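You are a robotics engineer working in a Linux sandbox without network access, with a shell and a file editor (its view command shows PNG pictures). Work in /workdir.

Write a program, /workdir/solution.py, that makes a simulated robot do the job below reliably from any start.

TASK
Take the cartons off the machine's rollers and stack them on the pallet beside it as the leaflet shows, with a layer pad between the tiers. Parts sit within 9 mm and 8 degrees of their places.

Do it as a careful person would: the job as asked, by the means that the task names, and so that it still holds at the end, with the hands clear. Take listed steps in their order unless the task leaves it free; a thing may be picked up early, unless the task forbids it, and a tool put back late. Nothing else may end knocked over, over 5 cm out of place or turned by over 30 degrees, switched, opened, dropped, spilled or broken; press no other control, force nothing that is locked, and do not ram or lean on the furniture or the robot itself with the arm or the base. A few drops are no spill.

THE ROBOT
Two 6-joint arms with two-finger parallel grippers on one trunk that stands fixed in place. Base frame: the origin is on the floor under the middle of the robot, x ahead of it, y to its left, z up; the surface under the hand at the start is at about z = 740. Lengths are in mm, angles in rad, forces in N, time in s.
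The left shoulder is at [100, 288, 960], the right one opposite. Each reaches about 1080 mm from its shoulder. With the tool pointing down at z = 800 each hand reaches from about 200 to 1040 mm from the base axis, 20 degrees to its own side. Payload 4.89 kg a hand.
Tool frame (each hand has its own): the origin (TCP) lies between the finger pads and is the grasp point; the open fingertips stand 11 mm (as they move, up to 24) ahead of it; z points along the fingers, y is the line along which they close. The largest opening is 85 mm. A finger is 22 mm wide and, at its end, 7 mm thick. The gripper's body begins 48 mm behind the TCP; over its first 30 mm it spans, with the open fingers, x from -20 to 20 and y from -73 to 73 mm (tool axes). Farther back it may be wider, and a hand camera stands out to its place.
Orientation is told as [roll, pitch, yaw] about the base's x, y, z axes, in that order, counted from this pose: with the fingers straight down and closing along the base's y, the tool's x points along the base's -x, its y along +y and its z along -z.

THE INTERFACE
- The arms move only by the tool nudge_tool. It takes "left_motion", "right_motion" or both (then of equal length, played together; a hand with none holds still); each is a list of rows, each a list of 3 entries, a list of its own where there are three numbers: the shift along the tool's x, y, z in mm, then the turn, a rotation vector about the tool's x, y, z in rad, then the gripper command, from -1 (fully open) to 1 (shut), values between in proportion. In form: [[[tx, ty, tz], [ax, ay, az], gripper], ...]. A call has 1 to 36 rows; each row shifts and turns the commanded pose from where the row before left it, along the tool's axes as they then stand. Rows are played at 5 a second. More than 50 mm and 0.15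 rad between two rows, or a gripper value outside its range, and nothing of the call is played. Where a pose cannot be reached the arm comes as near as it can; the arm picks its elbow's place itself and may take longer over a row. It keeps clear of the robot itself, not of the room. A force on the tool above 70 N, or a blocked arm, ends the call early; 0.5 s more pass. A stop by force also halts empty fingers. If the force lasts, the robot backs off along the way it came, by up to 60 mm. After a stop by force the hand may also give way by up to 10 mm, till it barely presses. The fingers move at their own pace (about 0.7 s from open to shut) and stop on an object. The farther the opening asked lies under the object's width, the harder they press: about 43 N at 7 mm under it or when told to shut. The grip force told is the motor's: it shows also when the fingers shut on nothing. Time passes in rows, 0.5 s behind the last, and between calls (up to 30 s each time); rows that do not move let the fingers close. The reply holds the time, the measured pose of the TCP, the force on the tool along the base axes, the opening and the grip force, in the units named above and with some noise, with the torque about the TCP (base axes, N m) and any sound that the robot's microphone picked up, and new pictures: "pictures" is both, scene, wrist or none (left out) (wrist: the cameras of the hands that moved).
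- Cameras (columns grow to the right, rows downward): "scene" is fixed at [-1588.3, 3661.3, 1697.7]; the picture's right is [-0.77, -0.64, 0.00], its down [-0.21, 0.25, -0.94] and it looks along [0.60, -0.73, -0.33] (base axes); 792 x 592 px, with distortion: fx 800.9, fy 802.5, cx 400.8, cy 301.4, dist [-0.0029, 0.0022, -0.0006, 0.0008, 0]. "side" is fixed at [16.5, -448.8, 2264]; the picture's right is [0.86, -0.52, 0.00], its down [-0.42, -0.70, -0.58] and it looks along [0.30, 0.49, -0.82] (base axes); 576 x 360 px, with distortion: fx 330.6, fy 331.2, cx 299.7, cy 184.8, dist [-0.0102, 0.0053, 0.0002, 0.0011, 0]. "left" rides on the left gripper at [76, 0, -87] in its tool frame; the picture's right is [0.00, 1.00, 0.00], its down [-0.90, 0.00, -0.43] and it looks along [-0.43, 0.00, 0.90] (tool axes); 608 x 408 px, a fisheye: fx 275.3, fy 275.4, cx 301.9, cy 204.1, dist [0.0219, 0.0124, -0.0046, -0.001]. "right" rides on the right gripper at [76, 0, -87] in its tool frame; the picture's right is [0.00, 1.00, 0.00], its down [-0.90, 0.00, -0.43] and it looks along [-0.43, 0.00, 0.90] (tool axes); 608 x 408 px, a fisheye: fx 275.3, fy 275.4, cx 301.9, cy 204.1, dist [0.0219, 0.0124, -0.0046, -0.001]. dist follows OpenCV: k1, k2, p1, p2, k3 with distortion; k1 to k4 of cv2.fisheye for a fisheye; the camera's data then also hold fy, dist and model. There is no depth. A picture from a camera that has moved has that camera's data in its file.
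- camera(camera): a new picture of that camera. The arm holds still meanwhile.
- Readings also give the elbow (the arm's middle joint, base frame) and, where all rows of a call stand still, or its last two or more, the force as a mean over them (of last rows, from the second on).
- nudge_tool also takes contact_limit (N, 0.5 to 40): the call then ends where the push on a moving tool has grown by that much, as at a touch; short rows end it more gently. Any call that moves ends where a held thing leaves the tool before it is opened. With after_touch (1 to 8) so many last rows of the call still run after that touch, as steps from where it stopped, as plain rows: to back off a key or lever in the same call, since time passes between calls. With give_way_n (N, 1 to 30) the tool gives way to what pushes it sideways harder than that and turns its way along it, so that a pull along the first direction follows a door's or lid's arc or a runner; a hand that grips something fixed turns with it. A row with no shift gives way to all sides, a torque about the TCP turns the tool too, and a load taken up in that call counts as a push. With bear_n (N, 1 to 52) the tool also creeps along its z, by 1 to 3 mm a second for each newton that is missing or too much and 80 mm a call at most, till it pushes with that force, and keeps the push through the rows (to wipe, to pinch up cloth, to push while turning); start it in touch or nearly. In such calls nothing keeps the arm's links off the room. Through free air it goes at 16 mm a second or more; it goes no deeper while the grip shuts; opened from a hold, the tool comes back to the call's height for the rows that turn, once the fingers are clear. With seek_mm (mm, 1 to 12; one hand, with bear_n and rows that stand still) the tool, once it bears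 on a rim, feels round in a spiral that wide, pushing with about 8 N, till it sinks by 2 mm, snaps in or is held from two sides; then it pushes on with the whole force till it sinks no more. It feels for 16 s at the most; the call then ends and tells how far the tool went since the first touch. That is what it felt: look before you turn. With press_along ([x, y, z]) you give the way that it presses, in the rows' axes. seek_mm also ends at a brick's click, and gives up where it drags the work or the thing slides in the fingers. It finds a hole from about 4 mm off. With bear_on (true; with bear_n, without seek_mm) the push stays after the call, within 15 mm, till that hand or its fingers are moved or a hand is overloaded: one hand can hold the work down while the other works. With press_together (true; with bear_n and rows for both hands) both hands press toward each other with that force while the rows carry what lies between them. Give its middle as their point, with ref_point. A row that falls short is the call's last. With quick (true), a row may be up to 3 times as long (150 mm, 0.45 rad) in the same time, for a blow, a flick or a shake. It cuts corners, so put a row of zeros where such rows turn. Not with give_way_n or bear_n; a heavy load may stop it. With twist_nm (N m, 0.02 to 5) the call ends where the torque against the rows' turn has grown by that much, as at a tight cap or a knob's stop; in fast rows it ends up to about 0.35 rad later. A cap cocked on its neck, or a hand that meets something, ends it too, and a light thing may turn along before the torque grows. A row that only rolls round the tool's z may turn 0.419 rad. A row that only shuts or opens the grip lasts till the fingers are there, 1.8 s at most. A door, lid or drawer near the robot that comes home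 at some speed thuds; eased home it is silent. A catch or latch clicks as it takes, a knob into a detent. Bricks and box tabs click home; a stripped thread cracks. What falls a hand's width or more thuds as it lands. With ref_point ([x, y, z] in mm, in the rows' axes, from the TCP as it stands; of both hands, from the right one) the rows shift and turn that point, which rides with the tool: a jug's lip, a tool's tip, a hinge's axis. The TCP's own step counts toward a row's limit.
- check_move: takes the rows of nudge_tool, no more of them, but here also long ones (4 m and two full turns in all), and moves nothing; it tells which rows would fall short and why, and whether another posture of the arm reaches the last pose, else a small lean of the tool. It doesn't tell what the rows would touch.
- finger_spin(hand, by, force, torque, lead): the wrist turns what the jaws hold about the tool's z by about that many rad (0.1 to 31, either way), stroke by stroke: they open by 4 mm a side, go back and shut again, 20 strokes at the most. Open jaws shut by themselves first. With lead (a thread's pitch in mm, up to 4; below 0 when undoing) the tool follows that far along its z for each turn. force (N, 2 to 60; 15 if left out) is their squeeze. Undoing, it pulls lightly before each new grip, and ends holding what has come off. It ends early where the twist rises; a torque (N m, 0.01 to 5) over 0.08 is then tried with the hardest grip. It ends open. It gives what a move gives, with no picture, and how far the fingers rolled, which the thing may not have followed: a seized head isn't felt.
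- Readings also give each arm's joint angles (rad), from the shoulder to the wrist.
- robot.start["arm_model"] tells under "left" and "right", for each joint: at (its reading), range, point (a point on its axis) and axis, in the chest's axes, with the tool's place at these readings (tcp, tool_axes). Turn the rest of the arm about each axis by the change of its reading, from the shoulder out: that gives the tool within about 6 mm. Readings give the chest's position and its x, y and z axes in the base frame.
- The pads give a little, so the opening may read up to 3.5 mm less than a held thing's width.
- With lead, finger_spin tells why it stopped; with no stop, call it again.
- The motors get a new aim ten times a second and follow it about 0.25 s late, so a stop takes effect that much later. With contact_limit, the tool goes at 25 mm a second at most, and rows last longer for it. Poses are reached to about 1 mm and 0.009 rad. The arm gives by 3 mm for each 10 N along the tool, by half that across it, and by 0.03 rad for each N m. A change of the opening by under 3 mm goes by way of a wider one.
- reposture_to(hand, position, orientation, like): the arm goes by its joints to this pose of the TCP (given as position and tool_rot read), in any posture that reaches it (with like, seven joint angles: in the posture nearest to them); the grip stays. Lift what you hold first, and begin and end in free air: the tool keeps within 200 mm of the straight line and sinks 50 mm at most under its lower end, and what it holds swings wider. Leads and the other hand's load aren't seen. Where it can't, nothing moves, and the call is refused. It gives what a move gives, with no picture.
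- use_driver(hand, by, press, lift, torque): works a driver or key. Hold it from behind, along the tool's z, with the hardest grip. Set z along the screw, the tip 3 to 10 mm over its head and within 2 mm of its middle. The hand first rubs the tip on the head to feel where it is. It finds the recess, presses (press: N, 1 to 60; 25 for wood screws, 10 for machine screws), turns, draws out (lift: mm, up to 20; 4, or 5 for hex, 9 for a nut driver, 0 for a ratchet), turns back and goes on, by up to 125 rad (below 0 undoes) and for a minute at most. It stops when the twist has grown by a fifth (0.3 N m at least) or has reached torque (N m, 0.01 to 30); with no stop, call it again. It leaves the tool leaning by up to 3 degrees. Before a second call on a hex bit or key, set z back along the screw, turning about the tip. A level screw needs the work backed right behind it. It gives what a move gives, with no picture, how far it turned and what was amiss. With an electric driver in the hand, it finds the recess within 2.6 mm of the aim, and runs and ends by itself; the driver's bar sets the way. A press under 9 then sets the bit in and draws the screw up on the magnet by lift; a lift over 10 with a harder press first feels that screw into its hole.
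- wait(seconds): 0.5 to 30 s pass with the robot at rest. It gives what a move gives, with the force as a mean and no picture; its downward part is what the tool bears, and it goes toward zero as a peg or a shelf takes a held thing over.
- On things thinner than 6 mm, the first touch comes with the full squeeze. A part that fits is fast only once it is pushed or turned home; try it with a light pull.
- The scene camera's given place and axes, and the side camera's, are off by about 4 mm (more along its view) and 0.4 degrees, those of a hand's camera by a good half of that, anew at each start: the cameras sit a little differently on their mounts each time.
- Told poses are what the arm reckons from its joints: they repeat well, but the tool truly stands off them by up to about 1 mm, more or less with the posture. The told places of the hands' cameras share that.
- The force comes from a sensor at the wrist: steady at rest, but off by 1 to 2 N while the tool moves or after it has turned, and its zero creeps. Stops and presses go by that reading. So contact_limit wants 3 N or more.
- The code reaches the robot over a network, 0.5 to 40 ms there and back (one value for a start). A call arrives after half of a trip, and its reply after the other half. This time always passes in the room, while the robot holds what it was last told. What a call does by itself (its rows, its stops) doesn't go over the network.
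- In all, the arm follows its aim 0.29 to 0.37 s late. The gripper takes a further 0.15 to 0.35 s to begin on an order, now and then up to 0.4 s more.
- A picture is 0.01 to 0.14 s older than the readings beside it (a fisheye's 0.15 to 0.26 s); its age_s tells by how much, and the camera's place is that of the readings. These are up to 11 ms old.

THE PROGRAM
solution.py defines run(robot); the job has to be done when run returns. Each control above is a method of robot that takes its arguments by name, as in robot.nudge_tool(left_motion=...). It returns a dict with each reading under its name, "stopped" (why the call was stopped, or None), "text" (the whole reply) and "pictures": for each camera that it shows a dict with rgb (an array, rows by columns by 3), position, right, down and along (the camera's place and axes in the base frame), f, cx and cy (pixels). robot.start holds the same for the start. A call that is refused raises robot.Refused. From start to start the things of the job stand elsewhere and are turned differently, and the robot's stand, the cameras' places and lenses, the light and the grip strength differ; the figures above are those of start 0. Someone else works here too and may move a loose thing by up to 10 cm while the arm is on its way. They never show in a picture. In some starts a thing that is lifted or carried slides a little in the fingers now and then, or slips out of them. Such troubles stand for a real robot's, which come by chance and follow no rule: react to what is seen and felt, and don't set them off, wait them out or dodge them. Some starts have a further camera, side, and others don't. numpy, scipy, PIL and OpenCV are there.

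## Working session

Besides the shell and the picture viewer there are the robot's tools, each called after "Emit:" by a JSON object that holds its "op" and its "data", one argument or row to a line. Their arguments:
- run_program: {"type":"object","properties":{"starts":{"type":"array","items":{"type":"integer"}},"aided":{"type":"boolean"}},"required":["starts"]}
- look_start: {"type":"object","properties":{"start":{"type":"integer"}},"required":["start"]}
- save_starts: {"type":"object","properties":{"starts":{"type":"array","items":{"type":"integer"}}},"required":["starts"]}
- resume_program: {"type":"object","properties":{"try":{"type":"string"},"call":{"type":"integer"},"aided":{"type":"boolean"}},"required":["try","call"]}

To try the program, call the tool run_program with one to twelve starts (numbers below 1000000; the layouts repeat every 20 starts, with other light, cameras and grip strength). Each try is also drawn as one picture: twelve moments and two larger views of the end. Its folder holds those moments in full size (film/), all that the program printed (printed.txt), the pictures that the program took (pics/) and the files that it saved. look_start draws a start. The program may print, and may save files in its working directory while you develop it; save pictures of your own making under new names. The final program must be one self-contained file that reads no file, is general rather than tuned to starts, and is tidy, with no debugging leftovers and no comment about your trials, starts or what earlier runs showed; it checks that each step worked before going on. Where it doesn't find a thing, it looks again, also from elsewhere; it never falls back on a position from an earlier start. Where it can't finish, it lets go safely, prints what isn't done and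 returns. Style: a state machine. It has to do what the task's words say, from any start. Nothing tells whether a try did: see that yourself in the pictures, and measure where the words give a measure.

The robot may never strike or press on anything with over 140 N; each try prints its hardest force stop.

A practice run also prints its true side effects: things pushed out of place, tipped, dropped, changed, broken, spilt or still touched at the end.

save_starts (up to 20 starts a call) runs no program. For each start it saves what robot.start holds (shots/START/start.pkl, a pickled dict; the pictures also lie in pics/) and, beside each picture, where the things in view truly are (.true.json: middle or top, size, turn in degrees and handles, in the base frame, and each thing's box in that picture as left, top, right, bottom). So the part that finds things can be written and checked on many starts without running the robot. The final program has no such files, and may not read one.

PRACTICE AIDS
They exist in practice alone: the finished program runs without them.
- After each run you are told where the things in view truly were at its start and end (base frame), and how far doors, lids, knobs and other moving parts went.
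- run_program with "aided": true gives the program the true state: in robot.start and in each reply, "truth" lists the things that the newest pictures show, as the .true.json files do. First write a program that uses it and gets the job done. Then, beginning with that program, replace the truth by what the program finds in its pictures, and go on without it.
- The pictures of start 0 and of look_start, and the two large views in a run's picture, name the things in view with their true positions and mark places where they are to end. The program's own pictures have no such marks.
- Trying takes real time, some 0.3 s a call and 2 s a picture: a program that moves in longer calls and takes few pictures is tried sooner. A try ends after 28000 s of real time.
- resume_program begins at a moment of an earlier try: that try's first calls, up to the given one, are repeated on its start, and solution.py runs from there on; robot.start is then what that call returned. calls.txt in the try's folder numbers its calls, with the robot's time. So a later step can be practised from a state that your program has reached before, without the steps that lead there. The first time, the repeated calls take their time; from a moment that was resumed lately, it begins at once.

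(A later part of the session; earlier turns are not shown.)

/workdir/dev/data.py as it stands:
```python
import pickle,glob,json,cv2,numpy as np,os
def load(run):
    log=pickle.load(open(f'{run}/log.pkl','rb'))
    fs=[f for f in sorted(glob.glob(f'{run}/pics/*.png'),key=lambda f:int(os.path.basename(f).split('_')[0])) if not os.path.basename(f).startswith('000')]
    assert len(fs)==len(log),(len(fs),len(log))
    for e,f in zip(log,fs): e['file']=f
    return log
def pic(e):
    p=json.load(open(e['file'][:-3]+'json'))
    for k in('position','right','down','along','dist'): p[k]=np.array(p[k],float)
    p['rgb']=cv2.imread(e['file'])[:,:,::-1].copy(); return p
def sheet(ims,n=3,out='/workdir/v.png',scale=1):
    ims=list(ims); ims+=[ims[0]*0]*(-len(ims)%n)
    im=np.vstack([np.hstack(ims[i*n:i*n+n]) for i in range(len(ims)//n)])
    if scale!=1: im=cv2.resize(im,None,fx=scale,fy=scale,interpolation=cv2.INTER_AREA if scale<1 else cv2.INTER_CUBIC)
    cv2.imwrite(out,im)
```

```bash
cd /workdir && cat src/f_plan.py
```

```text
# ---------------------------------------------------------------- planning a grasp

HOVER = 80.0
PRESS_OPENING = 18.0


def carton_grasps(part):
    """Tool poses that pinch the carton, with the width between the fingers and a cost for each."""
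    half, axes = part.shape.half, part.frame[:3, :3]
    tools, widths, costs = [], [], []
    for across, other in ((1, 2), (2, 1)):
        for closing in np.outer((-1, 1), axes[:, across]):
            if abs(closing[2]) > 0.8:
                continue
            down = closing * closing[2] - UP
            down /= np.linalg.norm(down)
            steepest = np.eye(4)
            steepest[:3, :3] = np.transpose([np.cross(closing, down), closing, down])
            square = wrap(np.arctan2(axes[:, 0] @ steepest[:3, 0], axes[:, 0] @ down), np.pi / 2)
            leans = np.unique(np.round(np.r_[np.arange(-0.9, 0.91, 0.15), square, square / 2], 2))
            lean, offset, back = grid(leans, (0, -14, 14, -25, 25, -38, 38), (10, 15, 21, 27)).T
            some = steepest @ pose(turn=np.outer(lean, (0, 1, 0)))
            some[:, :3, 3] = place(part.frame) + np.outer(offset, axes[:, 0]) - back[:, None] * some[:, :3, 2]
            pinch = np.abs(place(inverse(part.frame) @ some @ pose((0, 0, 10))))
            good = (pinch[:, 0] < half[0] - 10) & (pinch[:, other] < half[other] - 7)
            hanging = np.linalg.norm((place(some @ pose((0, 0, 8))) - place(part.frame))[:, :2], axis=1)
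            tools.append(some[good])
            widths.append(np.full(good.sum(), 2 * half[across]))
            costs.append((np.abs(offset) / 50 + hanging / 60 + (back - 10) / 30)[good])
    return np.concatenate(tools), np.concatenate(widths), np.concatenate(costs)


def pad_grasps(part):
    """The same for a pad, which is taken by its knob."""
    yaw, lean = grid(np.arange(8) * np.pi / 4, (0, -0.3, 0.3, -0.6, 0.6)).T
    tools = part.frame @ level(0, 0, 14, yaw) @ pose(turn=np.outer(lean, (0, 1, 0)))
    tools = tools @ level(0, 0, 14 + 2 * np.abs(lean)) @ FINGERS_DOWN
    return tools, np.full(len(tools), 2 * KNOB_RADIUS), 0.3 * np.abs(np.sin(2 * yaw)) + np.abs(lean)


class Plan:
    """How one arm takes a part (pick, opened so wide) and where it puts it (target).

    With shifts, the fingertips instead press on the part at pick, and draw it along by these.
    """

    def __init__(self, arm, part, pick, width, opening, target, shifts=()):
        self.arm, self.part, self.width = arm, part, width
        self.pick, self.opening, self.target, self.shifts = pick, opening, target, shifts
        self.hold = self.planned_hold = inverse(pick) @ part.frame
        self.setbacks = 0

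    @property
    def put(self):
        return self.target @ inverse(self.hold)


class Planner:
    """Finds grasps and places for one part and one arm that are within reach and clear of everything else."""

    def __init__(self, world, arm, part):
        self.world, self.arm, self.part = world, arm, part
        self.blocks = world.obstacles(part)
        self.hands = {}

    def reachable(self, tools):
        return self.arm.covers(tools) & self.arm.covers(backed_off(tools, HOVER))

    def opening_at(self, tool, frame, width, gaps):
        """The widest of these gaps beside the part with which the hand gets in and out, as an opening."""
        if clearance(posture(self.arm.side, tool)[1], self.blocks) < 58:
            return None
        for gap in gaps:
            opening = min(width + 2 * gap, OPEN)
            if opening not in self.hands:
                self.hands[opening] = hand_points(opening)
            points = apply(backed_off(tool, np.array([0, 15, 40])), self.hands[opening]).reshape(-1, 3)
            if (clearance(points, self.blocks) > min(2.5, gap / 2)
                    and clearance(points, [block.moved(frame) for block in self.part.shape.blocks]) > 1):
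                return opening
        return None

    def pick_opening(self, tool, width):
        return self.opening_at(tool, self.part.frame, width, (15, 8) if self.part.shape is PAD else (9, 6, 4, 2.5))

    def put_opening(self, tool, target, width):
        return self.opening_at(tool, target, width, (12, 6) if self.part.shape is PAD else (7, 4.5, 2.5))

    def room(self, targets, riders=np.zeros((0, 3))):
        """How much room each target, all of them on one level, leaves round the part and the points riding on it."""
        rim = apply(targets, np.r_[self.part.shape.blocks[0].skin(12), riders])
        ground = rim[..., 2].min()
        return clearance(rim, [block for block in self.blocks if block.skin(1e4)[:, 2].max() > ground + 3])

    def entry(self, plan):
        """A small sideways shift for the way down that keeps the part and the fingers well off the neighbours."""
        shifts = grid((-3, 0, 3), (-3, 0, 3), (0,))
        room = self.room(shifted(plan.target, shifts), apply(inverse(plan.hold), hand_points(plan.width)))
        return shifts[np.argmax(np.minimum(room, 7) - 0.1 * np.linalg.norm(shifts, axis=1))]

    def with_twins(self, targets, costs):
        twins = level(0, 0, 0, np.arange(0, 2 * np.pi - 0.1, self.part.shape.symmetry))
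        return (targets[:, None] @ twins).reshape(-1, 4, 4), np.repeat(costs, len(twins))

    def slots(self, free):
        """The place in the stack that the part is already near, or else the next one, eased round its neighbours."""
        slot = min(free, key=self.part.error)
        if self.part.error(slot) > 30:
            slot = free[0]
        shifts = grid(np.arange(-5, 6), np.arange(-5, 6), (0,))
        targets = shifted(slot, shifts)
        room = self.room(targets)
        costs = np.linalg.norm(shifts, axis=1) + 2 * np.maximum(2.5 - room, 0)
        best = [index for index in np.argsort(costs) if room[index] > 0.8][:1]
        return self.with_twins(targets[best], np.zeros(len(best)))

    def spare_places(self, roll=0.0, on_end=False):
        """Free places off the pallet for putting the part down for a while: right side up, rolled, or on its end."""
        shape = self.part.shape
        attitude = pose(turn=(0, np.pi / 2, 0) if on_end else (roll, 0, 0))
        table = np.r_[grid(np.arange(-160, 121, 40), (610, 640), (TABLE_Z,)),
                      grid(np.arange(-140, 101, 40), np.arange(-440, -200, 45), (TABLE_Z,))]
        rollers = grid(np.arange(-135, 101, 33), np.arange(225, 470, 30), (ROLLERS_Z,))
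        spots = table if on_end or shape is PAD else np.r_[rollers, table]
        yaws = np.arange(8) * np.pi / 4 if on_end else np.array([0, np.pi / 2])
        x, y, z = np.repeat(spots, len(yaws), 0).T
        targets = level(x, y, z + shape.half @ np.abs(attitude[2, :3]), np.tile(yaws, len(spots)))
        targets = self.world.origin @ targets @ attitude
        targets = np.concatenate([targets[z == ground][self.room(targets[z == ground]) > (50 if on_end or roll else 24)]
                                  for ground in np.unique(z)])
        return self.with_twins(targets, distance(targets, self.part.frame) / 300)

    def cheapest(self, targets, holds, costs, most_lean):
        """Pairs of a target and a hold, by their indices, that the arm reaches: the cheapest first."""
        puts = targets[0][:, None] @ inverse(holds)
        t, h = np.nonzero(lean_of(puts) < most_lean)
        puts = puts[t, h]
        costs = costs[h] + targets[1][t] + lean_of(puts) + 0.15 * np.abs(yaw_of(puts) + 0.3 * self.arm.side)
        order = np.argsort(costs)[:60000]
        order = order[self.reachable(puts[order])] if len(order) else order
        return zip(t[order], h[order], puts[order])

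    def plan(self, targets, most_lean):
        """The best way to take the part to one of the targets (poses and costs), or None."""
        part = self.part
        picks, widths, costs = (pad_grasps if part.shape is PAD else carton_grasps)(part)
        good = self.reachable(picks) & (lean_of(picks) < 1.15)
        picks, widths, costs = picks[good], widths[good], costs[good]
        costs = costs + lean_of(picks) + 0.15 * np.abs(yaw_of(picks))
        openings, tested, refused = {}, 0, 0
        for t, h, put in self.cheapest(targets, inverse(picks) @ part.frame, costs, most_lean):
            if h not in openings:
                openings[h] = self.pick_opening(picks[h], widths[h])
            if openings[h] is None:
                continue
            tested += 1
            if self.put_opening(put, targets[0][t], widths[h]):
                if self.arm.reaches([backed_off(picks[h], HOVER), picks[h], backed_off(put, HOVER), put]):
                    return Plan(self.arm, part, picks[h], widths[h], openings[h], targets[0][t])
                refused += 1
            if tested > 1500 or refused > 12:
                break
        return None

    def plan_on_end(self):
        """A way to stand a carton that has rolled over on its end, from where it can be laid right side up."""
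        if self.part.shape is PAD or tilt_of(self.part.frame) < 0.6:
            return None
        targets, costs = self.spare_places(on_end=True)
        homeward = (place(self.arm.home) * (0, 1, 0) - place(targets)) * (1, 1, 0)
        facing = (targets[:, :3, 2] * homeward).sum(-1) / np.linalg.norm(homeward, axis=-1)
        return self.plan((targets[facing > -0.3], (costs - facing)[facing > -0.3]), 0.95)

    def plan_aside(self):
        """A way to bring a carton that has rolled over, just as it lies, to where the hand can lean as it likes."""
        roll = np.pi / 2 * np.rint(np.arctan2(*self.part.frame[2, 1:3]) / (np.pi / 2))
        if self.part.shape is PAD or roll == 0:
            return None
        targets, _ = self.spare_places(roll)
        targets = targets[distance(targets, self.part.frame) > 80]
        return self.plan((targets, distance(targets, pose((580, 330 * self.arm.side, 800))) / 100), 0.95)

    def plan_drag(self):
        """A way to draw a carton that the fingers can't get round over its level ground to where they can, or None."""
        part = self.part
        upright = np.abs(part.frame[2, :3])
        if part.shape is PAD or upright[1:].max() < 0.995:
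            return None
        flat = level(*place(part.frame), np.arctan2(part.frame[1, 0], part.frame[0, 0]))
        top = part.shape.half @ upright
        presses, hand = self.presses(flat @ level(0, 0, top)), hand_points(PRESS_OPENING)
        picks, widths, costs = carton_grasps(part)
        simple = [k for k in np.argsort(costs + lean_of(picks))[:40] if self.reachable(picks[k])][:8]
        relief, feet = Relief(self.blocks, -2), grid((-25, 25), (-8, 8), (-top,))

        @functools.cache
        def graspable(along, across):
            shift = flat[:3, :2] @ (along, across)
            return any(self.opening_at(shifted(picks[k], shift), shifted(part.frame, shift), widths[k], (7,))
                       for k in simple)
        if graspable(0, 0):
            return None
        ways = grid((0, 7, -7, 20, -20), np.arange(-210, 211, 30), (0, 15, -15, 30, -30, 50, -50))
        for first, along, last in sorted(ways.tolist(), key=lambda way: np.abs(way) @ (1.2, 1, 1))[1:]:
            corners = np.array([(0, 0), (0, first), (along, first), (along, first + last)]) @ flat[:3, :2].T
            shifts = np.linspace(corners[:-1], corners[1:], 20, axis=1).reshape(-1, 3)
            path = shifted(part.frame, shifts)
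            if (relief.rise(path[np.linalg.norm(shifts, axis=1) > 5], part.shape.hull).max() > 3
                    or min(relief.rise(shifted(flat, shifts), foot[None]).min() for foot in feet) < -9
                    or not graspable(along, first + last)):
                continue
            for press, spot in presses:
                tools = shifted(press, shifts[::6])
                trailing = spot @ np.outer(flat[:3, 1], flat[:3, 1]) @ shifts[-1] < 1
                if trailing and self.reachable(tools).all() and clearance(apply(tools, hand), self.blocks).min() > 3:
                    return Plan(self.arm, part, press, 0, PRESS_OPENING, path[-1], list(corners[1:]))
        return None

    def presses(self, top):
        """Tool poses with both fingertips on a carton's top, the most upright first, and the spot that they bear on.

        The spot lies off the middle, so that there is one on the trailing side for each way: then nothing tips.
        """
        yaw, lean, offset = grid(np.arange(4) * np.pi / 2, (0, 0.25, -0.25, 0.5, -0.5, 0.7, -0.7), (-10, 10)).T
        spots = top @ level(0, 0, 0, yaw) @ level(offset, 0, 0)
        tools = spots @ pose(turn=np.outer(lean, (0, 1, 0))) @ level(-11 * np.sign(lean), 0, tip_length(PRESS_OPENING))
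        tools = tools @ FINGERS_DOWN
        order = np.argsort(lean_of(tools) + 0.05 * np.abs(yaw_of(tools)))
        return list(zip(tools[order], (place(spots) - place(top))[order]))

    def retarget(self, plan, keep):
        """Where to put the part as it now sits in the fingers: at its target if it is to keep that and can, else at
        a spare place, flat or on end, or else on what is under it."""
        choices = [lambda: (plan.target[None], np.zeros(1))] * keep + [self.spare_places]
        if self.part.shape is not PAD:
            choices.append(lambda: self.spare_places(on_end=True))
        for choice in choices:
            targets = choice()
            for t, _, put in itertools.islice(self.cheapest(targets, plan.hold[None], np.zeros(1), 0.97), 400):
                if self.put_opening(put, targets[0][t], plan.width):
                    return targets[0][t]
        return Relief(self.blocks).rest((self.arm.tool @ plan.hold)[None], self.part.shape.hull)[0]
```

```bash
cd /workdir && cat src/g_job.py; cat dev/lib.py; cat dev/build.py; ls dev
```

```text
# ---------------------------------------------------------------- the job


class State(enum.Enum):
    FIND_PALLET = enum.auto()
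    SURVEY = enum.auto()
    CHOOSE = enum.auto()
    APPROACH = enum.auto()
    GRASP = enum.auto()
    CARRY = enum.auto()
    SET_DOWN = enum.auto()
    RELEASE = enum.auto()
    INSPECT = enum.auto()
    CHECK_LAYER = enum.auto()
    SEARCH = enum.auto()
    DRAG = enum.auto()
    RECOVER = enum.auto()
    FINISH = enum.auto()
    DONE = enum.auto()


# How often the states that may repeat are allowed to run.
LIMITS = {State.SURVEY: 3, State.CHOOSE: 140, State.CARRY: 110, State.SEARCH: 25, State.DRAG: 8, State.RECOVER: 16}


class Job:
    """The state machine. Each state is the method of its name, and returns the next state."""

    def __init__(self, robot):
        self.robot = robot
        self.left, self.right = Arm(robot, 'left'), Arm(robot, 'right')
        self.arm = self.left        # the arm at work; the other one waits at home
        self.world = self.plan = self.trouble = None
        self.checked = None         # how many parts were in their places when a whole layer was last looked at

    def run(self):
        state, visits = State.FIND_PALLET, collections.Counter()
        while state is not State.DONE:
            visits[state] += 1
            if visits[state] > LIMITS.get(state, np.inf):
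                state = self.give_up('it took too many attempts')
            try:
                state = getattr(self, state.name.lower())()
            except Dropped:
                print(f'The {self.plan.part.shape.name} slipped out of the fingers.')
                self.arm.holding, self.plan.part.lost = False, True
                self.plan.part.frame = self.arm.tool @ self.plan.hold
                state = State.RECOVER
            except (Blocked, self.robot.Refused) as reason:
                print(f'The {self.arm.name} arm stopped: {reason}')
                state = State.DONE if state is State.FINISH else State.RECOVER

    def give_up(self, reason):
        self.trouble = reason
        return State.FINISH

    # ---- ways of getting about

    def way_to(self, tool):
        """A way for the empty hand over all that stands about; high enough for whatever is not found yet."""
        world, points = self.world, hand_points(OPEN)
        if len(world.others()) == sum(NEEDED.values()):
            return route(self.arm.tool, [stance(tool)], points, Relief(world.obstacles(), 14), 25) + [tool]
        anywhere = Box((-240, -575, 600), (195, 720, 860), world.origin)
        return route(self.arm.tool, [stance(tool)], points, Relief(world.obstacles() + [anywhere], 40), 70)

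    def park(self):
        arm = self.arm
        arm.aim_fingers(OPEN)
        if distance(arm.tool, arm.home) > 10:
            rise = shifted(arm.tool, max(1040 - arm.tool[2, 3], 0) * UP)
            arm.move([rise, *tool_pose(np.linspace(stance(rise), stance(arm.home), 5)[1:])])

    def use(self, arm):
        if arm is not self.arm:
            self.park()
            self.arm = arm

    def look_at(self, targets, range_, angles=((0, 0),)):
        """Pictures of each target from each of these yaws and leans, as far as the arm can take them."""
        views = []
        self.arm.aim_fingers(OPEN)
        for target, (yaw, lean) in itertools.product(targets, angles):
            way = self.way_to(viewpoint(self.arm, target, range_, yaw, lean))
            if self.arm.reaches(way[3::4] + way[-1:]):
                self.arm.move(way)
                views.append(self.arm.look())
        if not views:
            raise Blocked('it could not get to a place to look from')
        return views

    # ---- finding things

    def find_pallet(self):
        pallet = find_pallet([arm.view(self.robot.start) for arm in (self.left, self.right)])
        self.use(self.right)
        for x, y in ((560, -80), (720, -80), (450, 100)):
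            if pallet is None:
                self.arm.move([tool_pose([x, y, 1100, 0, 0, 0])])
                pallet = find_pallet([self.arm.look()])
        if pallet is None:
            return self.give_up('the pallet was not found')
        self.world = World(pallet)
        for arm in (self.left, self.right):
            arm.move_in(pallet[1, 3])
        return State.SURVEY

    def calibrate_camera(self):
        """Learn from the pallet how this hand's camera sits and sees colours, and where the pallet exactly is."""
        top = [self.world.at(0, 0, PALLET_Z)]
        views = self.look_at(top, 340) + self.look_at(top, 270, ((1.5, 0), (-1.5, 0), (0, 0)))
        self.arm.mount, pallet = calibrate(views, self.world.pallet.frame)
        self.arm.wood += Fit(PALLET, [Evidence(view, PALLET) for view in views]).warmth(pallet)
        self.world = World(pallet)

    def survey(self):
        """Calibrate both cameras, and find the pads and the cartons. What is not seen counts as lost."""
        self.use(self.right)
        self.calibrate_camera()
        pad_views = self.look_at([self.world.at(x, -300, TABLE_Z) for x in (-110, 90)], 340)
        self.use(self.left)
        self.calibrate_camera()
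        world, views = self.world, []
        any(world.survey([PAD], pad_views, world.at(-20, -300, 0), (190, 180)) for _ in range(3))
        for spots in (((-120, 270), (60, 270), (60, 410), (-120, 410)), ((-30, 230), (-30, 450), (-30, 340))):
            views += self.look_at([world.at(x, y, 840) for x, y in spots], 230)
            if any(world.survey([BROWN, WHITE], views, world.at(-20, 340, 0), (160, 165)) for _ in range(2)):
                break
        for shape, needed in NEEDED.items():
            for _ in range(needed - sum(part.shape is shape for part in world.parts)):
                world.parts.append(Part(shape, pose(world.at(-20, -300 if shape is PAD else 340, ROLLERS_Z))))
                world.parts[-1].lost = True
        return State.CHOOSE

    def verify(self, views, centre, radius, but=None):
        """Follow the parts in sight round the centre. Tells whether any is lost because it isn't where it was."""
        world, missed = self.world, False
        for part in sorted(world.others(but), key=lambda part: -part.frame[2, 3]):
            near = np.linalg.norm((place(part.frame) - centre)[:2]) < radius
            if near and not world.covered(part) and world.in_sight(part, views):
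                frame = world.follow(part, views)
                if frame is None:
                    part.lost = missed = True
                else:
                    part.frame = frame
        return missed

    def search(self):
        """Look for a lost part from four sides: round where it was last known, then all over the table."""
        world = self.world
        first = next(part for part in world.parts if part.lost)
        last = world.local(first.frame)[:2]
        sweep = sorted(grid((-110, 80), (-420, -210, 0, 210, 400, 590)), key=lambda spot: np.hypot(*(spot - last)))
        for x, y in [last] + sweep:
            self.use(self.arm if abs(y) < 90 else self.left if y > 0 else self.right)
            centre = world.at(x, y, 0)
            centre[2] = Relief(world.blocks(), 40).rise(pose(centre), np.zeros((1, 3))).clip(TABLE_Z, 900) + 10
            views = self.look_at([centre], 210, ((1.5, 0.3), (0, 0.3), (0, -0.4), (-1.5, 0.3)))
            for _ in range(8):
                found = self.find_lost(views, centre)
                if not self.verify(views, centre, 180) and not found:
                    break
            if not first.lost:
                self.checked = None
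                return State.CHOOSE
        return self.give_up(f'a {first.shape.name} was not found')

    def find_lost(self, views, centre):
        """Find one of the lost parts in these views. Tells whether there was one."""
        lost = [part for part in self.world.parts if part.lost]
        finds = [self.world.search(shape, views, centre, (135, 135))
                 for shape in NEEDED if any(part.shape is shape for part in lost)]
        if not any(finds):
            return False
        _, found = max(filter(None, finds), key=lambda find: find[0])
        part = min((part for part in lost if part.shape is found.shape), key=lambda part: part.error(found.frame))
        part.frame, part.lost = found.frame, False
        return True

    # ---- deciding

    def choose(self):
        """Decide which part to move next, and where to."""
        world = self.world
        if any(part.lost for part in world.parts):
            return State.SEARCH
        shape, free, settled = world.progress()
        layer_done = shape is None or len(free) == (1 if shape is PAD else 4)
        if layer_done and settled and self.checked != len(settled):
            self.checked = len(settled)
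            return State.CHECK_LAYER
        if shape is None:
            return State.FINISH
        self.plan = next(filter(None, self.options(shape, free, settled)), None)
        return State.APPROACH if self.plan else self.give_up(f'no {shape.name} can be taken and laid')

    def options(self, shape, free, settled):
        """Plans, or None where there is none, from the most to the least useful."""
        world = self.world
        movable = sorted((part for part in world.parts if not world.burdened(part)), key=lambda part: -part.frame[2, 3])
        loose = [part for part in movable if part not in settled]
        strays = [part for part in loose if world.stray(part)]
        supply = sorted((part for part in loose if part.shape is shape),
                        key=lambda part: abs(world.local(part.frame)[1]) + 0.2 * part.frame[0, 3])
        wanted = [part for part in strays if world.over_pallet(part)] or supply
        for part in strays:
            ready = part.shape is shape and not any(other is not part and world.over_pallet(other) and
                                                    other.frame[2, 3] > part.frame[2, 3] + 5 for other in strays)
            for planner in self.planners(part):
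                yield planner.plan(planner.slots(free), 0.55) if ready else None
                yield planner.plan(planner.spare_places(), 0.95)
            for method in (Planner.plan_on_end, Planner.plan_aside, Planner.plan_drag):
                yield from map(method, self.planners(part))
        if wanted is supply:
            yield from (planner.plan(planner.slots(free), 0.55) for part in supply for planner in self.planners(part))
            yield from (planner.plan(planner.spare_places(), 0.95) for part in supply for planner in self.planners(part))
            yield from (planner.plan_drag() for part in supply for planner in self.planners(part))
        for part in movable:
            if any(clearance(apply(other.frame, other.shape.hull), part.blocks()) < 40
                   for other in wanted or world.parts if other is not part):
                yield from (planner.plan(planner.spare_places(), 0.95) for planner in self.planners(part))

    def planners(self, part):
        """A planner for each arm that may get to the part, the nearer one first. That arm is put to work."""
        y = self.world.local(part.frame)[1]
        for arm in (self.right, self.left) if part.shape is PAD or y < -120 else (self.left, self.right):
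            if part.frame[1, 3] * arm.side > -300:
                self.use(arm)
                yield Planner(self.world, arm, part)

    # ---- moving one part

    def approach(self):
        """Hover over the part, look at it closely, and correct the grasp."""
        arm, plan, part = self.arm, self.plan, self.plan.part
        arm.aim_fingers(plan.opening)
        arm.move(self.way_to(backed_off(plan.pick, HOVER)))
        view = arm.look()
        frame = self.world.follow(part, [view])
        if frame is None and part.misses < 2:
            part.lost, part.misses = True, part.misses + 1
            return State.CHOOSE
        if frame is not None:
            moved, part.frame = part.error(frame), frame
            if moved > 4 and part.misses < 4:
                part.misses += 0.5
                return State.CHOOSE
        if self.verify([view], place(part.frame), 110, but=part):
            return State.CHOOSE
        plan.pick = part.frame @ inverse(plan.hold)
        return State.DRAG if plan.shifts else State.GRASP

    def grasp(self):
        arm, plan, part = self.arm, self.plan, self.plan.part
        arm.move([backed_off(plan.pick, 55)])
        if arm.move([plan.pick], touch=6) and distance(arm.tool, plan.pick) > 2.5:
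            return self.abandon_grasp(f'The fingers touched something on the way to the {part.shape.name}.')
        arm.set_fingers(0)
        if abs(arm.opening - plan.width) > 4.5:
            return self.abandon_grasp(f'The fingers did not close on the {part.shape.name}.')
        arm.holding = True
        change = self.measure_hold()
        if part.misses < 3 and (change is None or change > (7 if part.flat() else 20)):
            return self.abandon_grasp(f'The {part.shape.name} does not sit in the fingers as planned.')
        part.misses = 0
        return State.CARRY

    def abandon_grasp(self, message):
        print(message)
        arm, part = self.arm, self.plan.part
        arm.holding, part.lost, part.misses = False, True, part.misses + 1
        if arm.command > 0.9:
            arm.set_fingers(max(self.plan.opening, arm.opening + 6))
        arm.move([backed_off(arm.tool, HOVER)], step=25)
        return State.CHOOSE

    def measure_hold(self):
        """See how the part sits in the fingers. Tells how far that has changed, or None if it can't be seen."""
        plan, part = self.plan, self.plan.part
        view = self.arm.look()
        frame = self.world.follow_in_hand(part, view, [plan.hold, plan.planned_hold])
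        if frame is None:
            return None
        hold = inverse(view.tool) @ frame
        change = mismatch(hold, plan.hold, part.shape.symmetry, 55)
        plan.hold, part.frame = hold, frame
        return change

    def legs(self, entry):
        """The legs of the way to the target, shifted by entry. Each is a list of stances of the tool."""
        plan, world = self.plan, self.world
        here, put = stance(self.arm.tool), stance(plan.put)
        start, end = world.local(self.arm.tool @ plan.hold), world.local(plan.target)
        over = put + np.r_[entry, 0, 0, 0]
        if np.abs(end[:2]).max() > 100 or plan.part.shape is PAD or start[1] < 150:
            return [[over]]
        # The carton crosses the gap to the pallet end first, so that it could not fall into it.
        yaws = put[5] + wrap(yaw_of(world.origin) + np.pi / 2 - yaw_of(plan.target), np.pi) + np.pi * np.arange(-1, 2)
        yaw = min(yaws, key=lambda yaw: abs(yaw - here[5]) + abs(yaw - put[5]) + 0.2 * abs(yaw + 1))
        offset = level(0, 0, 0, yaw - put[5])[:2, :2] @ (place(plan.put) - place(plan.target))[:2]
        lane = end[0] + 8 * np.sign(end[0])
        edge, inside = (np.r_[world.at(lane, y, 0)[:2] + offset, put[2:5], yaw] for y in (215, max(end[1], 25)))
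        edge[2] = ROLLERS_Z
        return [[edge], [inside, over]]

    def carry(self):
        """Carry the part to its target, low over the ground, and check after each leg that it hasn't slid."""
        arm, plan = self.arm, self.plan
        planner = Planner(self.world, arm, plan.part)
        plan.target = planner.retarget(plan, keep=plan.setbacks < 6)
        relief = Relief(planner.blocks, 8)
        legs = self.legs(planner.entry(plan))
        for leg in legs:
            margin = 28 if leg is legs[-1] else 18
            points = np.r_[hand_points(plan.width), apply(plan.hold, plan.part.shape.hull)]
            way = route(arm.tool, leg, points, relief, margin)
            if not arm.reaches(way[3::4] + way[-1:]):
                way = route(arm.tool, [stance(plan.put)], points, relief, margin)
            arm.move(way, step=33)
            change = self.measure_hold()
            if (change is None or change > 3) and plan.setbacks < 9:
                print(f'The {plan.part.shape.name} has slid in the fingers.')
                plan.setbacks += 1
                return State.CARRY
        return State.SET_DOWN

    def set_down(self):
        """Lower the part till it is felt to stand."""
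        arm, plan = self.arm, self.plan
        put = plan.put
        above = shifted(put, Planner(self.world, arm, plan.part).entry(plan))
        way = [shifted(above, height * UP) for height in (arm.tool[2, 3] - put[2, 3], 9)]
        touched = arm.move(way + [shifted(put, 5 * UP), shifted(put, -9 * UP)], touch=5)
        early = arm.tool[2, 3] - put[2, 3]
        if touched and early > 3.5 and plan.setbacks < 8:
            print(f'The {plan.part.shape.name} touched {early:.0f} mm early.')
            plan.setbacks += 2
            arm.move([shifted(arm.tool, 15 * UP)], step=15)
            self.measure_hold()
            return State.CARRY
        return State.RELEASE

    def release(self):
        arm, plan, part = self.arm, self.plan, self.plan.part
        part.frame = arm.tool @ plan.hold
        if part.error(plan.target) < 10:
            part.frame = plan.target
        opening = Planner(self.world, arm, part).put_opening(arm.tool, part.frame, plan.width)
        arm.holding = False
        arm.set_fingers(opening or plan.width + 6)
        arm.move([backed_off(arm.tool, 45), backed_off(arm.tool, HOVER + 10)], step=25)
        part.layings += self.world.over_pallet(part)
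        return State.INSPECT

    def inspect(self):
        """See where the part has come to lie, and whether its neighbours are still in their places."""
        part, view = self.plan.part, self.arm.look()
        self.verify([view], place(part.frame), 125)
        part.lost = part.lost or not part.flat() or not self.world.in_sight(part, [view])
        return State.CHOOSE

    def check_layer(self):
        """Look at a finished layer as a whole before anything goes on top."""
        top = max(part.frame[2, 3] + part.shape.half[2] for part in self.world.progress()[2])
        centre = self.world.at(0, 0, top)
        self.verify(self.look_at([centre], 220), centre, 125)
        return State.CHOOSE

    # ---- trouble and the end

    def drag(self):
        """Draw a hemmed-in carton clear with the fingertips on its top."""
        arm, plan, part = self.arm, self.plan, self.plan.part
        part.lost = True
        arm.move([shifted(plan.pick, 25 * UP)], step=25)
        if arm.move([shifted(plan.pick, -8 * UP)], touch=4) and distance(arm.tool, plan.pick) < 6:
            arm.wipe([shifted(arm.tool, shift) for shift in plan.shifts], 7)
            part.frame = plan.target
        arm.move([shifted(arm.tool, HOVER * UP)], step=25)
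        return State.CHOOSE

    def recover(self):
        """After a drop or a stop: get the hand clear, then go on from what is seen."""
        arm = self.arm
        if self.world is None:
            return self.give_up('the arm was stopped')
        if arm.retreat is not None:
            retreat, arm.retreat = arm.retreat, None
            arm.move([retreat], step=25)
        rise = shifted(arm.tool, (25 if arm.holding else 70) * UP)
        homeward = (place(arm.home) - place(rise)) / max(distance(arm.home, rise), 100)
        escape = next((tool for tool in shifted(rise, np.outer((0, 40, 100), homeward)) if arm.reaches([tool])), None)
        if escape is None:
            arm.swing_home()
        else:
            arm.move([escape], step=25)
        if not arm.holding:
            return State.CHOOSE if self.world.parts else State.SURVEY
        self.measure_hold()
        self.plan.setbacks += 3
        return State.CARRY

    def finish(self):
        """Say how it stands, put down what is still held, and take the hand away."""
        arm = self.arm
        if self.trouble:
            done = len(self.world.progress()[2]) if self.world else 0
            print(f'Not done, because {self.trouble}: only {done} of the 12 cartons and 2 pads are in their places.')
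        else:
            print('The stack is built.')
        if arm.holding:
            arm.holding = False
            arm.move([shifted(arm.tool, (TABLE_Z + 20 - arm.tool[2, 3]) * UP)], touch=5)
            arm.set_fingers(self.plan.width + 10)
            arm.move([backed_off(arm.tool, HOVER)], step=25)
        self.park()
        return State.DONE


def run(robot):
    Job(robot).run()
import sys,glob,time; sys.path.insert(0,'/workdir/dev')
for f in sorted(glob.glob('/workdir/src/[a-z]_*.py')): exec(compile(open(f).read(),f,'exec'))
from data import load,pic,sheet
def toolof(e):
    T=pose(e['p']); T[:3,:3]=e['R']; return T
def viewof(e,mount=np.eye(4)): return View(pic(e),toolof(e),e['open'],mount,e.get('wood',0.13))
def shapeof(t): return {'small brown carton':BROWN,'small white carton':WHITE,'layer pad':PAD,'small pallet':PALLET}[t['name']]
def poseof(t):
    s=shapeof(t); c=list(t['centre'])
    if s is PAD: c[2]=t['foot_top_z'][0]+1.5
    return level(*c,np.radians(t['yaw']+(90 if s is PALLET else 0)))
def draw(v,items,k=2,mask=True):
    im=v.rgb[:,:,::-1].astype(np.uint8).copy()
    if mask: im[~cv2.resize(v.clear.astype(np.uint8),(608,408),interpolation=0).astype(bool),0]=140
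    im=cv2.resize(im,None,fx=k,fy=k,interpolation=cv2.INTER_CUBIC)
    for it in items:
        s,T=it[:2]; ev=Evidence(v,s,*it[2:3]); loc=ev.local(T[None]); cl,w=ev.lines(loc,0.8)
        px=v.pixels(apply(loc[0],s.line_points.reshape(-1,3))).reshape(-1,4,2)
        for p,c,ww in zip(px,cl[0],w[0]):
            if ww>0: cv2.polylines(im,[((p+.5)*k*16-8).astype(np.int32)],False,(0,255,0) if c>.45 else (0,255,255) if c>.25 else (0,0,255),1,cv2.LINE_AA,4)
    return im
SH={s.name:s for s in (BROWN,WHITE,PAD)}
def V(L,i):
    v=viewof(L[i],L[i]['mount']); v.index=i; return v
def worldof(e):
    W=World(e["pallet"])
    for n,f,l in e['parts']:
        W.parts.append(Part(SH[n],f)); W.parts[-1].lost=l
    return W
def near(e,shape,p):
    return min([t for t in e['truth'] if t['name']!='leaflet' and shapeof(t) is shape],key=lambda t:np.linalg.norm(np.array(t['centre'])-p))
np.set_printoptions(precision=1,suppress=True,linewidth=170)
import glob,sys
s=''.join(open(f).read() for f in sorted(glob.glob('/workdir/src/[a-z]_*.py')))
for x in sys.argv[1:]: s+=open(f'/workdir/dev/{x}.py').read()
open('/workdir/solution.py','w').write(s); compile(s,'s','exec'); print(s.count('\n'),'lines')
aided.py
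base.py
bench_follow.py
bench_hold.py
bench_search.py
bench_survey.py
bh.sh
build.py
cam.py
data.py
drops.py
ed.py
events.py
leaf.py
leafsheet.py
lib.py
mounts.pkl
scenarios.py
sim_plan.py
withleaf.py
wrap.py
```

```bash
cd /workdir && cat dev/wrap.py; cat runs/017_start137/out.txt | cut -c1-220
```

```text
# ======================= DEV WRAPPER =======================
import pickle, time, builtins, traceback
DEV = dict(log=[], t=0.0, truth=None, job=None, state='', n=0, t0=time.process_time())
np.set_printoptions(precision=1, suppress=True, linewidth=170)
def note(*a): builtins.print('%6.1f' % DEV['t'], *a, file=open('out.txt', 'a'))
def print(*a): builtins.print('%6.1f' % DEV['t'], *a); note('>>', *a)
def tshape(t): return {'small brown carton': BROWN, 'small white carton': WHITE, 'layer pad': PAD}.get(t['name'])
def tcentre(t):
    c = np.array(t['centre'], float)
    if tshape(t) is PAD and t['tilt'] < 3: c[2] = t['foot_top_z'][0] + 1.5
    return c
def terr(shape, frame):
    ts = [t for t in DEV['truth'] or [] if tshape(t) is shape]
    if not ts: return ''
    t = min(ts, key=lambda t: np.linalg.norm(tcentre(t) - place(frame)))
    return 'err %s yaw %.1f tilt %.0f/%.0f' % (place(frame) - tcentre(t), np.degrees(wrap(yaw_of(frame) - np.radians(t['yaw']), shape.symmetry)), np.degrees(tilt_of(frame)), t['tilt'])
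def desc(part):
    return '%s %s yaw %.0f tilt %.0f' % (part.shape.name[:5], DEV['job'].world.local(part.frame), np.degrees(yaw_of(part.frame)), np.degrees(tilt_of(part.frame)))
class Spy:
    def __init__(s, r): s.r = r; s.start = r.start; s.Refused = r.Refused
    def __getattr__(s, k):
        def f(**kw):
            r = getattr(s.r, k)(**kw); DEV['n'] += 1
            if 't' in r: DEV['t'] = r['t']
            if k == 'camera': DEV['truth'] = r.get('truth')
            if r.get('stopped') and 'as was asked' not in r['stopped']: note('STOPPED', r['stopped'])
            if k == 'check_move' and 'fall short' in r['text']: note('CHECK', r['text'][:200].replace('\n', ' '))
            for l in r.get('text', '').split('\n'):
                if 'heard' in l or 'leant' in l or 'touch' in l and 'as was asked' not in l: note('SOUND', l[:100])
            return r
        return f
def patch(cls, name):
    def deco(f):
        old = getattr(cls, name); setattr(cls, name, lambda s, *a, **k: f(old, s, *a, **k))
    return deco
@patch(Arm, 'look')
def _(old, s):
    v = old(s); j = DEV['job']; v.index = len(DEV['log'])
    DEV['log'].append(dict(tag=DEV['state'], hand=s.name, p=place(s.tool), R=s.tool[:3, :3], open=s.opening, truth=DEV['truth'], t=DEV['t'], call=DEV['n'], mount=s.mount,
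        pallet=j.world and j.world.pallet.frame, wood=s.wood, parts=[(p.shape.name, p.frame, p.lost) for p in j.world.parts] if j.world else [],
        held=(j.world.parts.index(j.plan.part), j.plan.hold) if s.holding else None))
    return v
@patch(World, 'follow')
def _(old, s, part, views):
    r = old(s, part, views)
    if r is None: note('  follow', [v.index for v in views], 'NONE', desc(part), 'cl %.2f/%.0f' % s.fit(part.shape, views, part).clarity(part.frame), terr(part.shape, part.frame))
    else: note('  follow', [v.index for v in views], desc(Part(part.shape, r)), 'moved %.1f' % part.error(r), 'cl %.2f/%.0f' % s.fit(part.shape, views, part).clarity(r), terr(part.shape, r))
    return r
@patch(World, 'search')
def _(old, s, shape, views, *a):
    r = old(s, shape, views, *a)
    note('  search', [v.index for v in views], shape.name, r and ('%.1f' % r[0], desc(r[1]), 'cl %.2f/%.0f' % s.fresh_fit(shape, views).clarity(r[1].frame), terr(shape, r[1].frame)))
    return r
@patch(Job, 'measure_hold')
def _(old, s):
    r = old(s); p = s.plan
    note('  hold', len(DEV['log']) - 1, r and round(r, 1), place(p.hold), 'pitch %.1f' % np.degrees(np.arcsin(p.hold[2, 0])), terr(p.part.shape, p.part.frame))
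    return r
for st in State:
    if st is State.DONE: continue
    @patch(Job, st.name.lower())
    def _(old, s, st=st):
        DEV['state'] = st.name; note(st.name, 'call', DEV['n'], 'cpu %.0f' % (time.process_time() - DEV['t0']))
        if 'HOOK' in globals():
            r = HOOK(s, st)
            if r: return r
        r = old(s)
        if st is State.SURVEY: note('  mounts', *[(place(a.mount), 1000 * turn_between(np.eye(4), a.mount)) for a in (s.left, s.right)], 'pallet', place(s.world.pallet.frame), '%.2f' % np.degrees(yaw_of(s.world.pallet.frame)), 'wood %.2f %.2f' % (s.left.wood, s.right.wood))
        if r is State.APPROACH:
            p = s.plan; note('  plan', p.arm.name, desc(p.part), 'hold', place(p.hold), 'open', p.opening, 'lean %.2f %.2f yaw %.2f %.2f' % (lean_of(p.pick), lean_of(p.put), yaw_of(p.pick), yaw_of(p.put)), '->', desc(Part(p.part.shape, p.target)), *p.shifts)
        if st is State.CARRY and r is State.SET_DOWN: note('  target', desc(Part(s.plan.part.shape, s.plan.target)), 'lean %.2f' % lean_of(s.plan.put))
        if st is State.SET_DOWN: note('  dz %.1f' % (s.arm.tool[2, 3] - s.plan.put[2, 3]))
        if r is State.DONE or st is State.SEARCH: pickle.dump(DEV['log'], open('log.pkl', 'wb'))
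        return r
def run(robot):
    DEV['job'] = Job(Spy(robot))
    try:
        j = DEV['job']; j.run()
        if j.world and 'LEAF' in globals():
            DEV['state'] = 'LEAF'; j.use(j.right); j.arm.move([viewpoint(j.arm, j.world.at(290, -290, 873), 300, 0, 0.65)]); j.arm.look()
    except Exception: note(traceback.format_exc()); raise
    finally: pickle.dump(DEV['log'], open('log.pkl', 'wb'))
   0.0 FIND_PALLET call 0 cpu 0
   3.8 SURVEY call 1 cpu 1
  56.7   follow [4, 5] pad [ 140.9 -253.1  741.5] yaw 3 tilt 0 moved 0.1 cl 0.70/38 err [-1.6 -0.6  0. ] yaw -0.2 tilt 0/0
  56.7   follow [4, 5] pad [-117.7 -362.1  741.5] yaw 95 tilt 0 moved 0.1 cl 0.70/26 err [-0.1  0.3  0. ] yaw -0.1 tilt 0/0
  73.1   follow [10, 11, 12, 13] white [-19.  214.8 812. ] yaw 1 tilt 0 moved 0.0 cl 0.62/126 err [ 0.3 -0.8  0. ] yaw -0.4 tilt 0/0
  73.1   follow [10, 11, 12, 13] white [ 99.  298.6 812. ] yaw -1 tilt 0 moved 0.1 cl 0.61/123 err [ 0.2 -0.9  0. ] yaw -0.5 tilt 0/0
  73.1   follow [10, 11, 12, 13] white [ 98.7 382.6 812. ] yaw -0 tilt 0 moved 0.1 cl 0.60/120 err [-0.2 -0.9  0. ] yaw -0.5 tilt 0/0
  73.1   follow [10, 11, 12, 13] brown [-19.3 466.7 816. ] yaw 1 tilt 0 moved 0.0 cl 0.53/117 err [-0.2 -0.9  0. ] yaw 0.2 tilt 0/0
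  73.1   follow [10, 11, 12, 13] brown [-18.9 298.7 816. ] yaw 180 tilt 0 moved 0.1 cl 0.56/100 err [ 0.3 -0.9  0. ] yaw -0.1 tilt 0/0
  73.1   follow [10, 11, 12, 13] brown [ 98.1 214.5 816. ] yaw -179 tilt 0 moved 0.1 cl 0.58/90 err [-0.7 -1.   0. ] yaw -0.1 tilt 0/0
  73.1   follow [10, 11, 12, 13] brown [-19.8 382.8 816. ] yaw 1 tilt 0 moved 0.0 cl 0.53/100 err [-0.7 -0.8  0. ] yaw 0.3 tilt 0/0
  73.1   follow [10, 11, 12, 13] white [-136.9  466.9  812. ] yaw -179 tilt 0 moved 0.0 cl 0.61/69 err [ 0.2 -0.8  0. ] yaw 0.3 tilt 0/0
  73.1   follow [10, 11, 12, 13] brown [ 98.4 466.6 816. ] yaw 1 tilt 0 moved 0.0 cl 0.52/89 err [-0.5 -0.9  0. ] yaw 0.3 tilt 0/0
  73.1   follow [10, 11, 12, 13] brown [-137.   298.8  816. ] yaw 1 tilt 0 moved 0.0 cl 0.58/62 err [ 0.2 -0.8  0. ] yaw -0.2 tilt 0/0
  73.1   follow [10, 11, 12, 13] brown [-136.9  382.9  816. ] yaw 1 tilt 0 moved 0.1 cl 0.57/62 err [ 0.2 -0.7  0. ] yaw 0.2 tilt 0/0
  73.1   follow [10, 11, 12, 13] brown [-137.3  214.8  816. ] yaw -0 tilt 0 moved 0.4 cl 0.57/64 err [-0.1 -0.9  0. ] yaw -0.0 tilt 0/0
  73.1   mounts (array([1.2, 1.6, 0.6]), array([-8.1,  2.1,  0.5])) (array([ 0.8, -1.1, -1.1]), array([-9.5,  0.8, -0.6])) pallet [634.4 -33.6 759. ] 0.03 wood 0.04 0.01
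  73.1 CHOOSE call 58 cpu 19
  73.1   plan left brown [-137.3  214.8  816. ] yaw -0 tilt 0 hold [ 0.  0. 10.] open 68.0 lean 0.00 0.00 yaw -0.00 -1.57 -> brown [ 57. -27. 802.] yaw -90 tilt 0
  73.1 APPROACH call 59 cpu 19
  89.8   follow [14] brown [-137.8  214.8  816. ] yaw 0 tilt 0 moved 0.5 cl 0.71/29 err [-0.6 -0.9  0. ] yaw 0.0 tilt 0/0
  89.8   follow [14] brown [-137.9  298.7  816. ] yaw 1 tilt 0 moved 1.1 cl 0.59/26 err [-0.7 -1.   0. ] yaw 0.4 tilt 0/0
  89.8 GRASP call 62 cpu 19
  96.9   hold 15 1.4 [-0.2 -0.3 10.3] pitch -0.6 err [-0.4 -0.7 -0. ] yaw 0.0 tilt 1/0
  96.9 CARRY call 67 cpu 20
 103.0   hold 16 1.8 [-1.3 -0.1 11. ] pitch -0.0 err [ 1.  -0.9 -0.9] yaw 0.3 tilt 2/1
 108.2   hold 17 1.1 [-1.5  0.  10.5] pitch 1.0 err [ 0.3 -1.4 -0.3] yaw -0.3 tilt 2/1
 108.2   target brown [ 57. -27. 802.] yaw -90 tilt 0 lean 0.02
 108.2 SET_DOWN call 75 cpu 23
 111.7   dz 0.8
 111.7 RELEASE call 76 cpu 23
 114.4 INSPECT call 78 cpu 23
 115.5   follow [18] brown [ 56.5 -27.5 802. ] yaw -90 tilt 0 moved 0.7 cl 0.74/30 err [-0.2 -1.  -0. ] yaw 0.3 tilt 0/0
 115.5 CHOOSE call 80 cpu 23
 115.5   plan left brown [ 98.1 214.5 816. ] yaw -179 tilt 0 hold [ 0.  0. 10.] open 68.0 lean 0.00 0.00 yaw 0.02 0.00 -> brown [-27. -57. 802.] yaw -180 tilt 0
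 115.5 APPROACH call 81 cpu 23
 120.4   follow [19] brown [ 98.3 214.6 816. ] yaw -179 tilt 0 moved 0.2 cl 0.72/28 err [-0.5 -1.   0. ] yaw 0.0 tilt 0/0
 120.4   follow [19] white [ 98.2 298.5 812. ] yaw -1 tilt 0 moved 0.8 cl 0.66/29 err [-0.6 -1.   0. ] yaw -0.2 tilt 0/0
 120.4 GRASP call 84 cpu 23
 127.5   hold 20 2.5 [ 0.2 -0.2 11.8] pitch -1.7 err [ 0.3 -1.3 -1.2] yaw 0.0 tilt 2/0
 127.5 CARRY call 89 cpu 24
 133.5 FORCED DROP 1 brown [ -0.4 131.  806.9] yaw 180 tilt 0
 135.0 >> The brown carton slipped out of the fingers.
 135.0 RECOVER call 92 cpu 24
 136.2 CHOOSE call 94 cpu 24
 136.2 SEARCH call 94 cpu 24
 153.5   search [21, 22, 23, 24] brown carton ('45.3', 'brown [ -1.1 131.7 764. ] yaw 2 tilt 0', 'cl 0.64/113', 'err [-0.8 -0.9  0. ] yaw -0.4 tilt 0/0')
 153.5   follow [21, 22, 23, 24] brown [-20.1 298.2 816. ] yaw 180 tilt 0 moved 1.3 cl 0.51/99 err [-0.9 -1.4  0. ] yaw -0.1 tilt 0/0
 153.5   follow [21, 22, 23, 24] white [-19.2 214.2 812. ] yaw 1 tilt 0 moved 0.7 cl 0.59/137 err [ 0.  -1.4  0. ] yaw -0.4 tilt 0/0
 153.5   follow [21, 22, 23, 24] brown [ 56.6 -27.3 802. ] yaw -90 tilt 0 moved 0.3 cl 0.49/100 err [-0.  -0.8 -0. ] yaw 0.3 tilt 0/0
 153.5   follow [21, 22, 23, 24] brown [ -1.1 131.7 764. ] yaw 2 tilt 0 moved 0.0 cl 0.64/117 err [-0.8 -0.9  0. ] yaw -0.4 tilt 0/0
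 153.5   follow [21, 22, 23, 24] brown [-20.1 298.2 816. ] yaw 180 tilt 0 moved 0.0 cl 0.51/100 err [-0.9 -1.4  0. ] yaw -0.1 tilt 0/0
 153.5   follow [21, 22, 23, 24] white [-19.2 214.1 812. ] yaw 1 tilt 0 moved 0.0 cl 0.59/137 err [ 0.1 -1.4  0. ] yaw -0.4 tilt 0/0
 153.5   follow [21, 22, 23, 24] brown [ 56.6 -27.2 802. ] yaw -90 tilt 0 moved 0.0 cl 0.49/100 err [-0.  -0.8 -0. ] yaw 0.3 tilt 0/0
 153.5   follow [21, 22, 23, 24] brown [ -1.1 131.7 764. ] yaw 2 tilt 0 moved 0.1 cl 0.64/117 err [-0.9 -0.9  0. ] yaw -0.4 tilt 0/0
 153.5 CHOOSE call 110 cpu 32
 168.8   plan left white [-19.2 214.1 812. ] yaw 1 tilt 0 hold [ 0.  0. 10.] open 68.0 lean 0.00 0.00 yaw 0.01 0.00 -> white [ -0. 610. 760.] yaw 0 tilt 0
 168.8 APPROACH call 112 cpu 41
 179.9   follow [25] white [-19.5 214.6 812. ] yaw 1 tilt 0 moved 0.6 cl 0.75/32 err [-0.3 -1.   0. ] yaw -0.4 tilt 0/0
 179.9   follow [25] brown [-19.6 298.7 816. ] yaw -180 tilt 0 moved 0.8 cl 0.64/25 err [-0.4 -0.9  0. ] yaw 0.3 tilt 0/0
 179.9   follow [25] brown [ -1.2 132.1 764. ] yaw 1 tilt 0 moved 0.4 cl 0.66/24 err [-0.9 -0.5  0. ] yaw -0.6 tilt 0/0
 179.9 GRASP call 115 cpu 41
 186.9   hold 26 1.9 [-0.  -0.  11.9] pitch -0.2 err [-0.  -1.  -1.3] yaw -0.4 tilt 0/0
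 186.9 CARRY call 120 cpu 42
 193.5   hold 27 0.6 [ 0.1 -0.  11.7] pitch 0.3 err [-0.   0.4 -1.4] yaw -0.5 tilt 1/0
 193.5   target white [ -0. 610. 760.] yaw 0 tilt 0 lean 0.01
 193.5 SET_DOWN call 124 cpu 43
 196.7   dz -0.6
 196.7 RELEASE call 125 cpu 43
 199.4 INSPECT call 127 cpu 43
 200.5   follow [28] white [  0.3 610.2 760. ] yaw -0 tilt 0 moved 0.5 cl 0.75/32 err [ 0.3 -0.4 -0. ] yaw -0.3 tilt 0/0
 200.5 CHOOSE call 129 cpu 43
 207.3 FINISH call 130 cpu 51
 207.3 >> Not done, because no brown carton can be taken and laid: only 1 of the 12 cartons and 2 pads are in their places.
```

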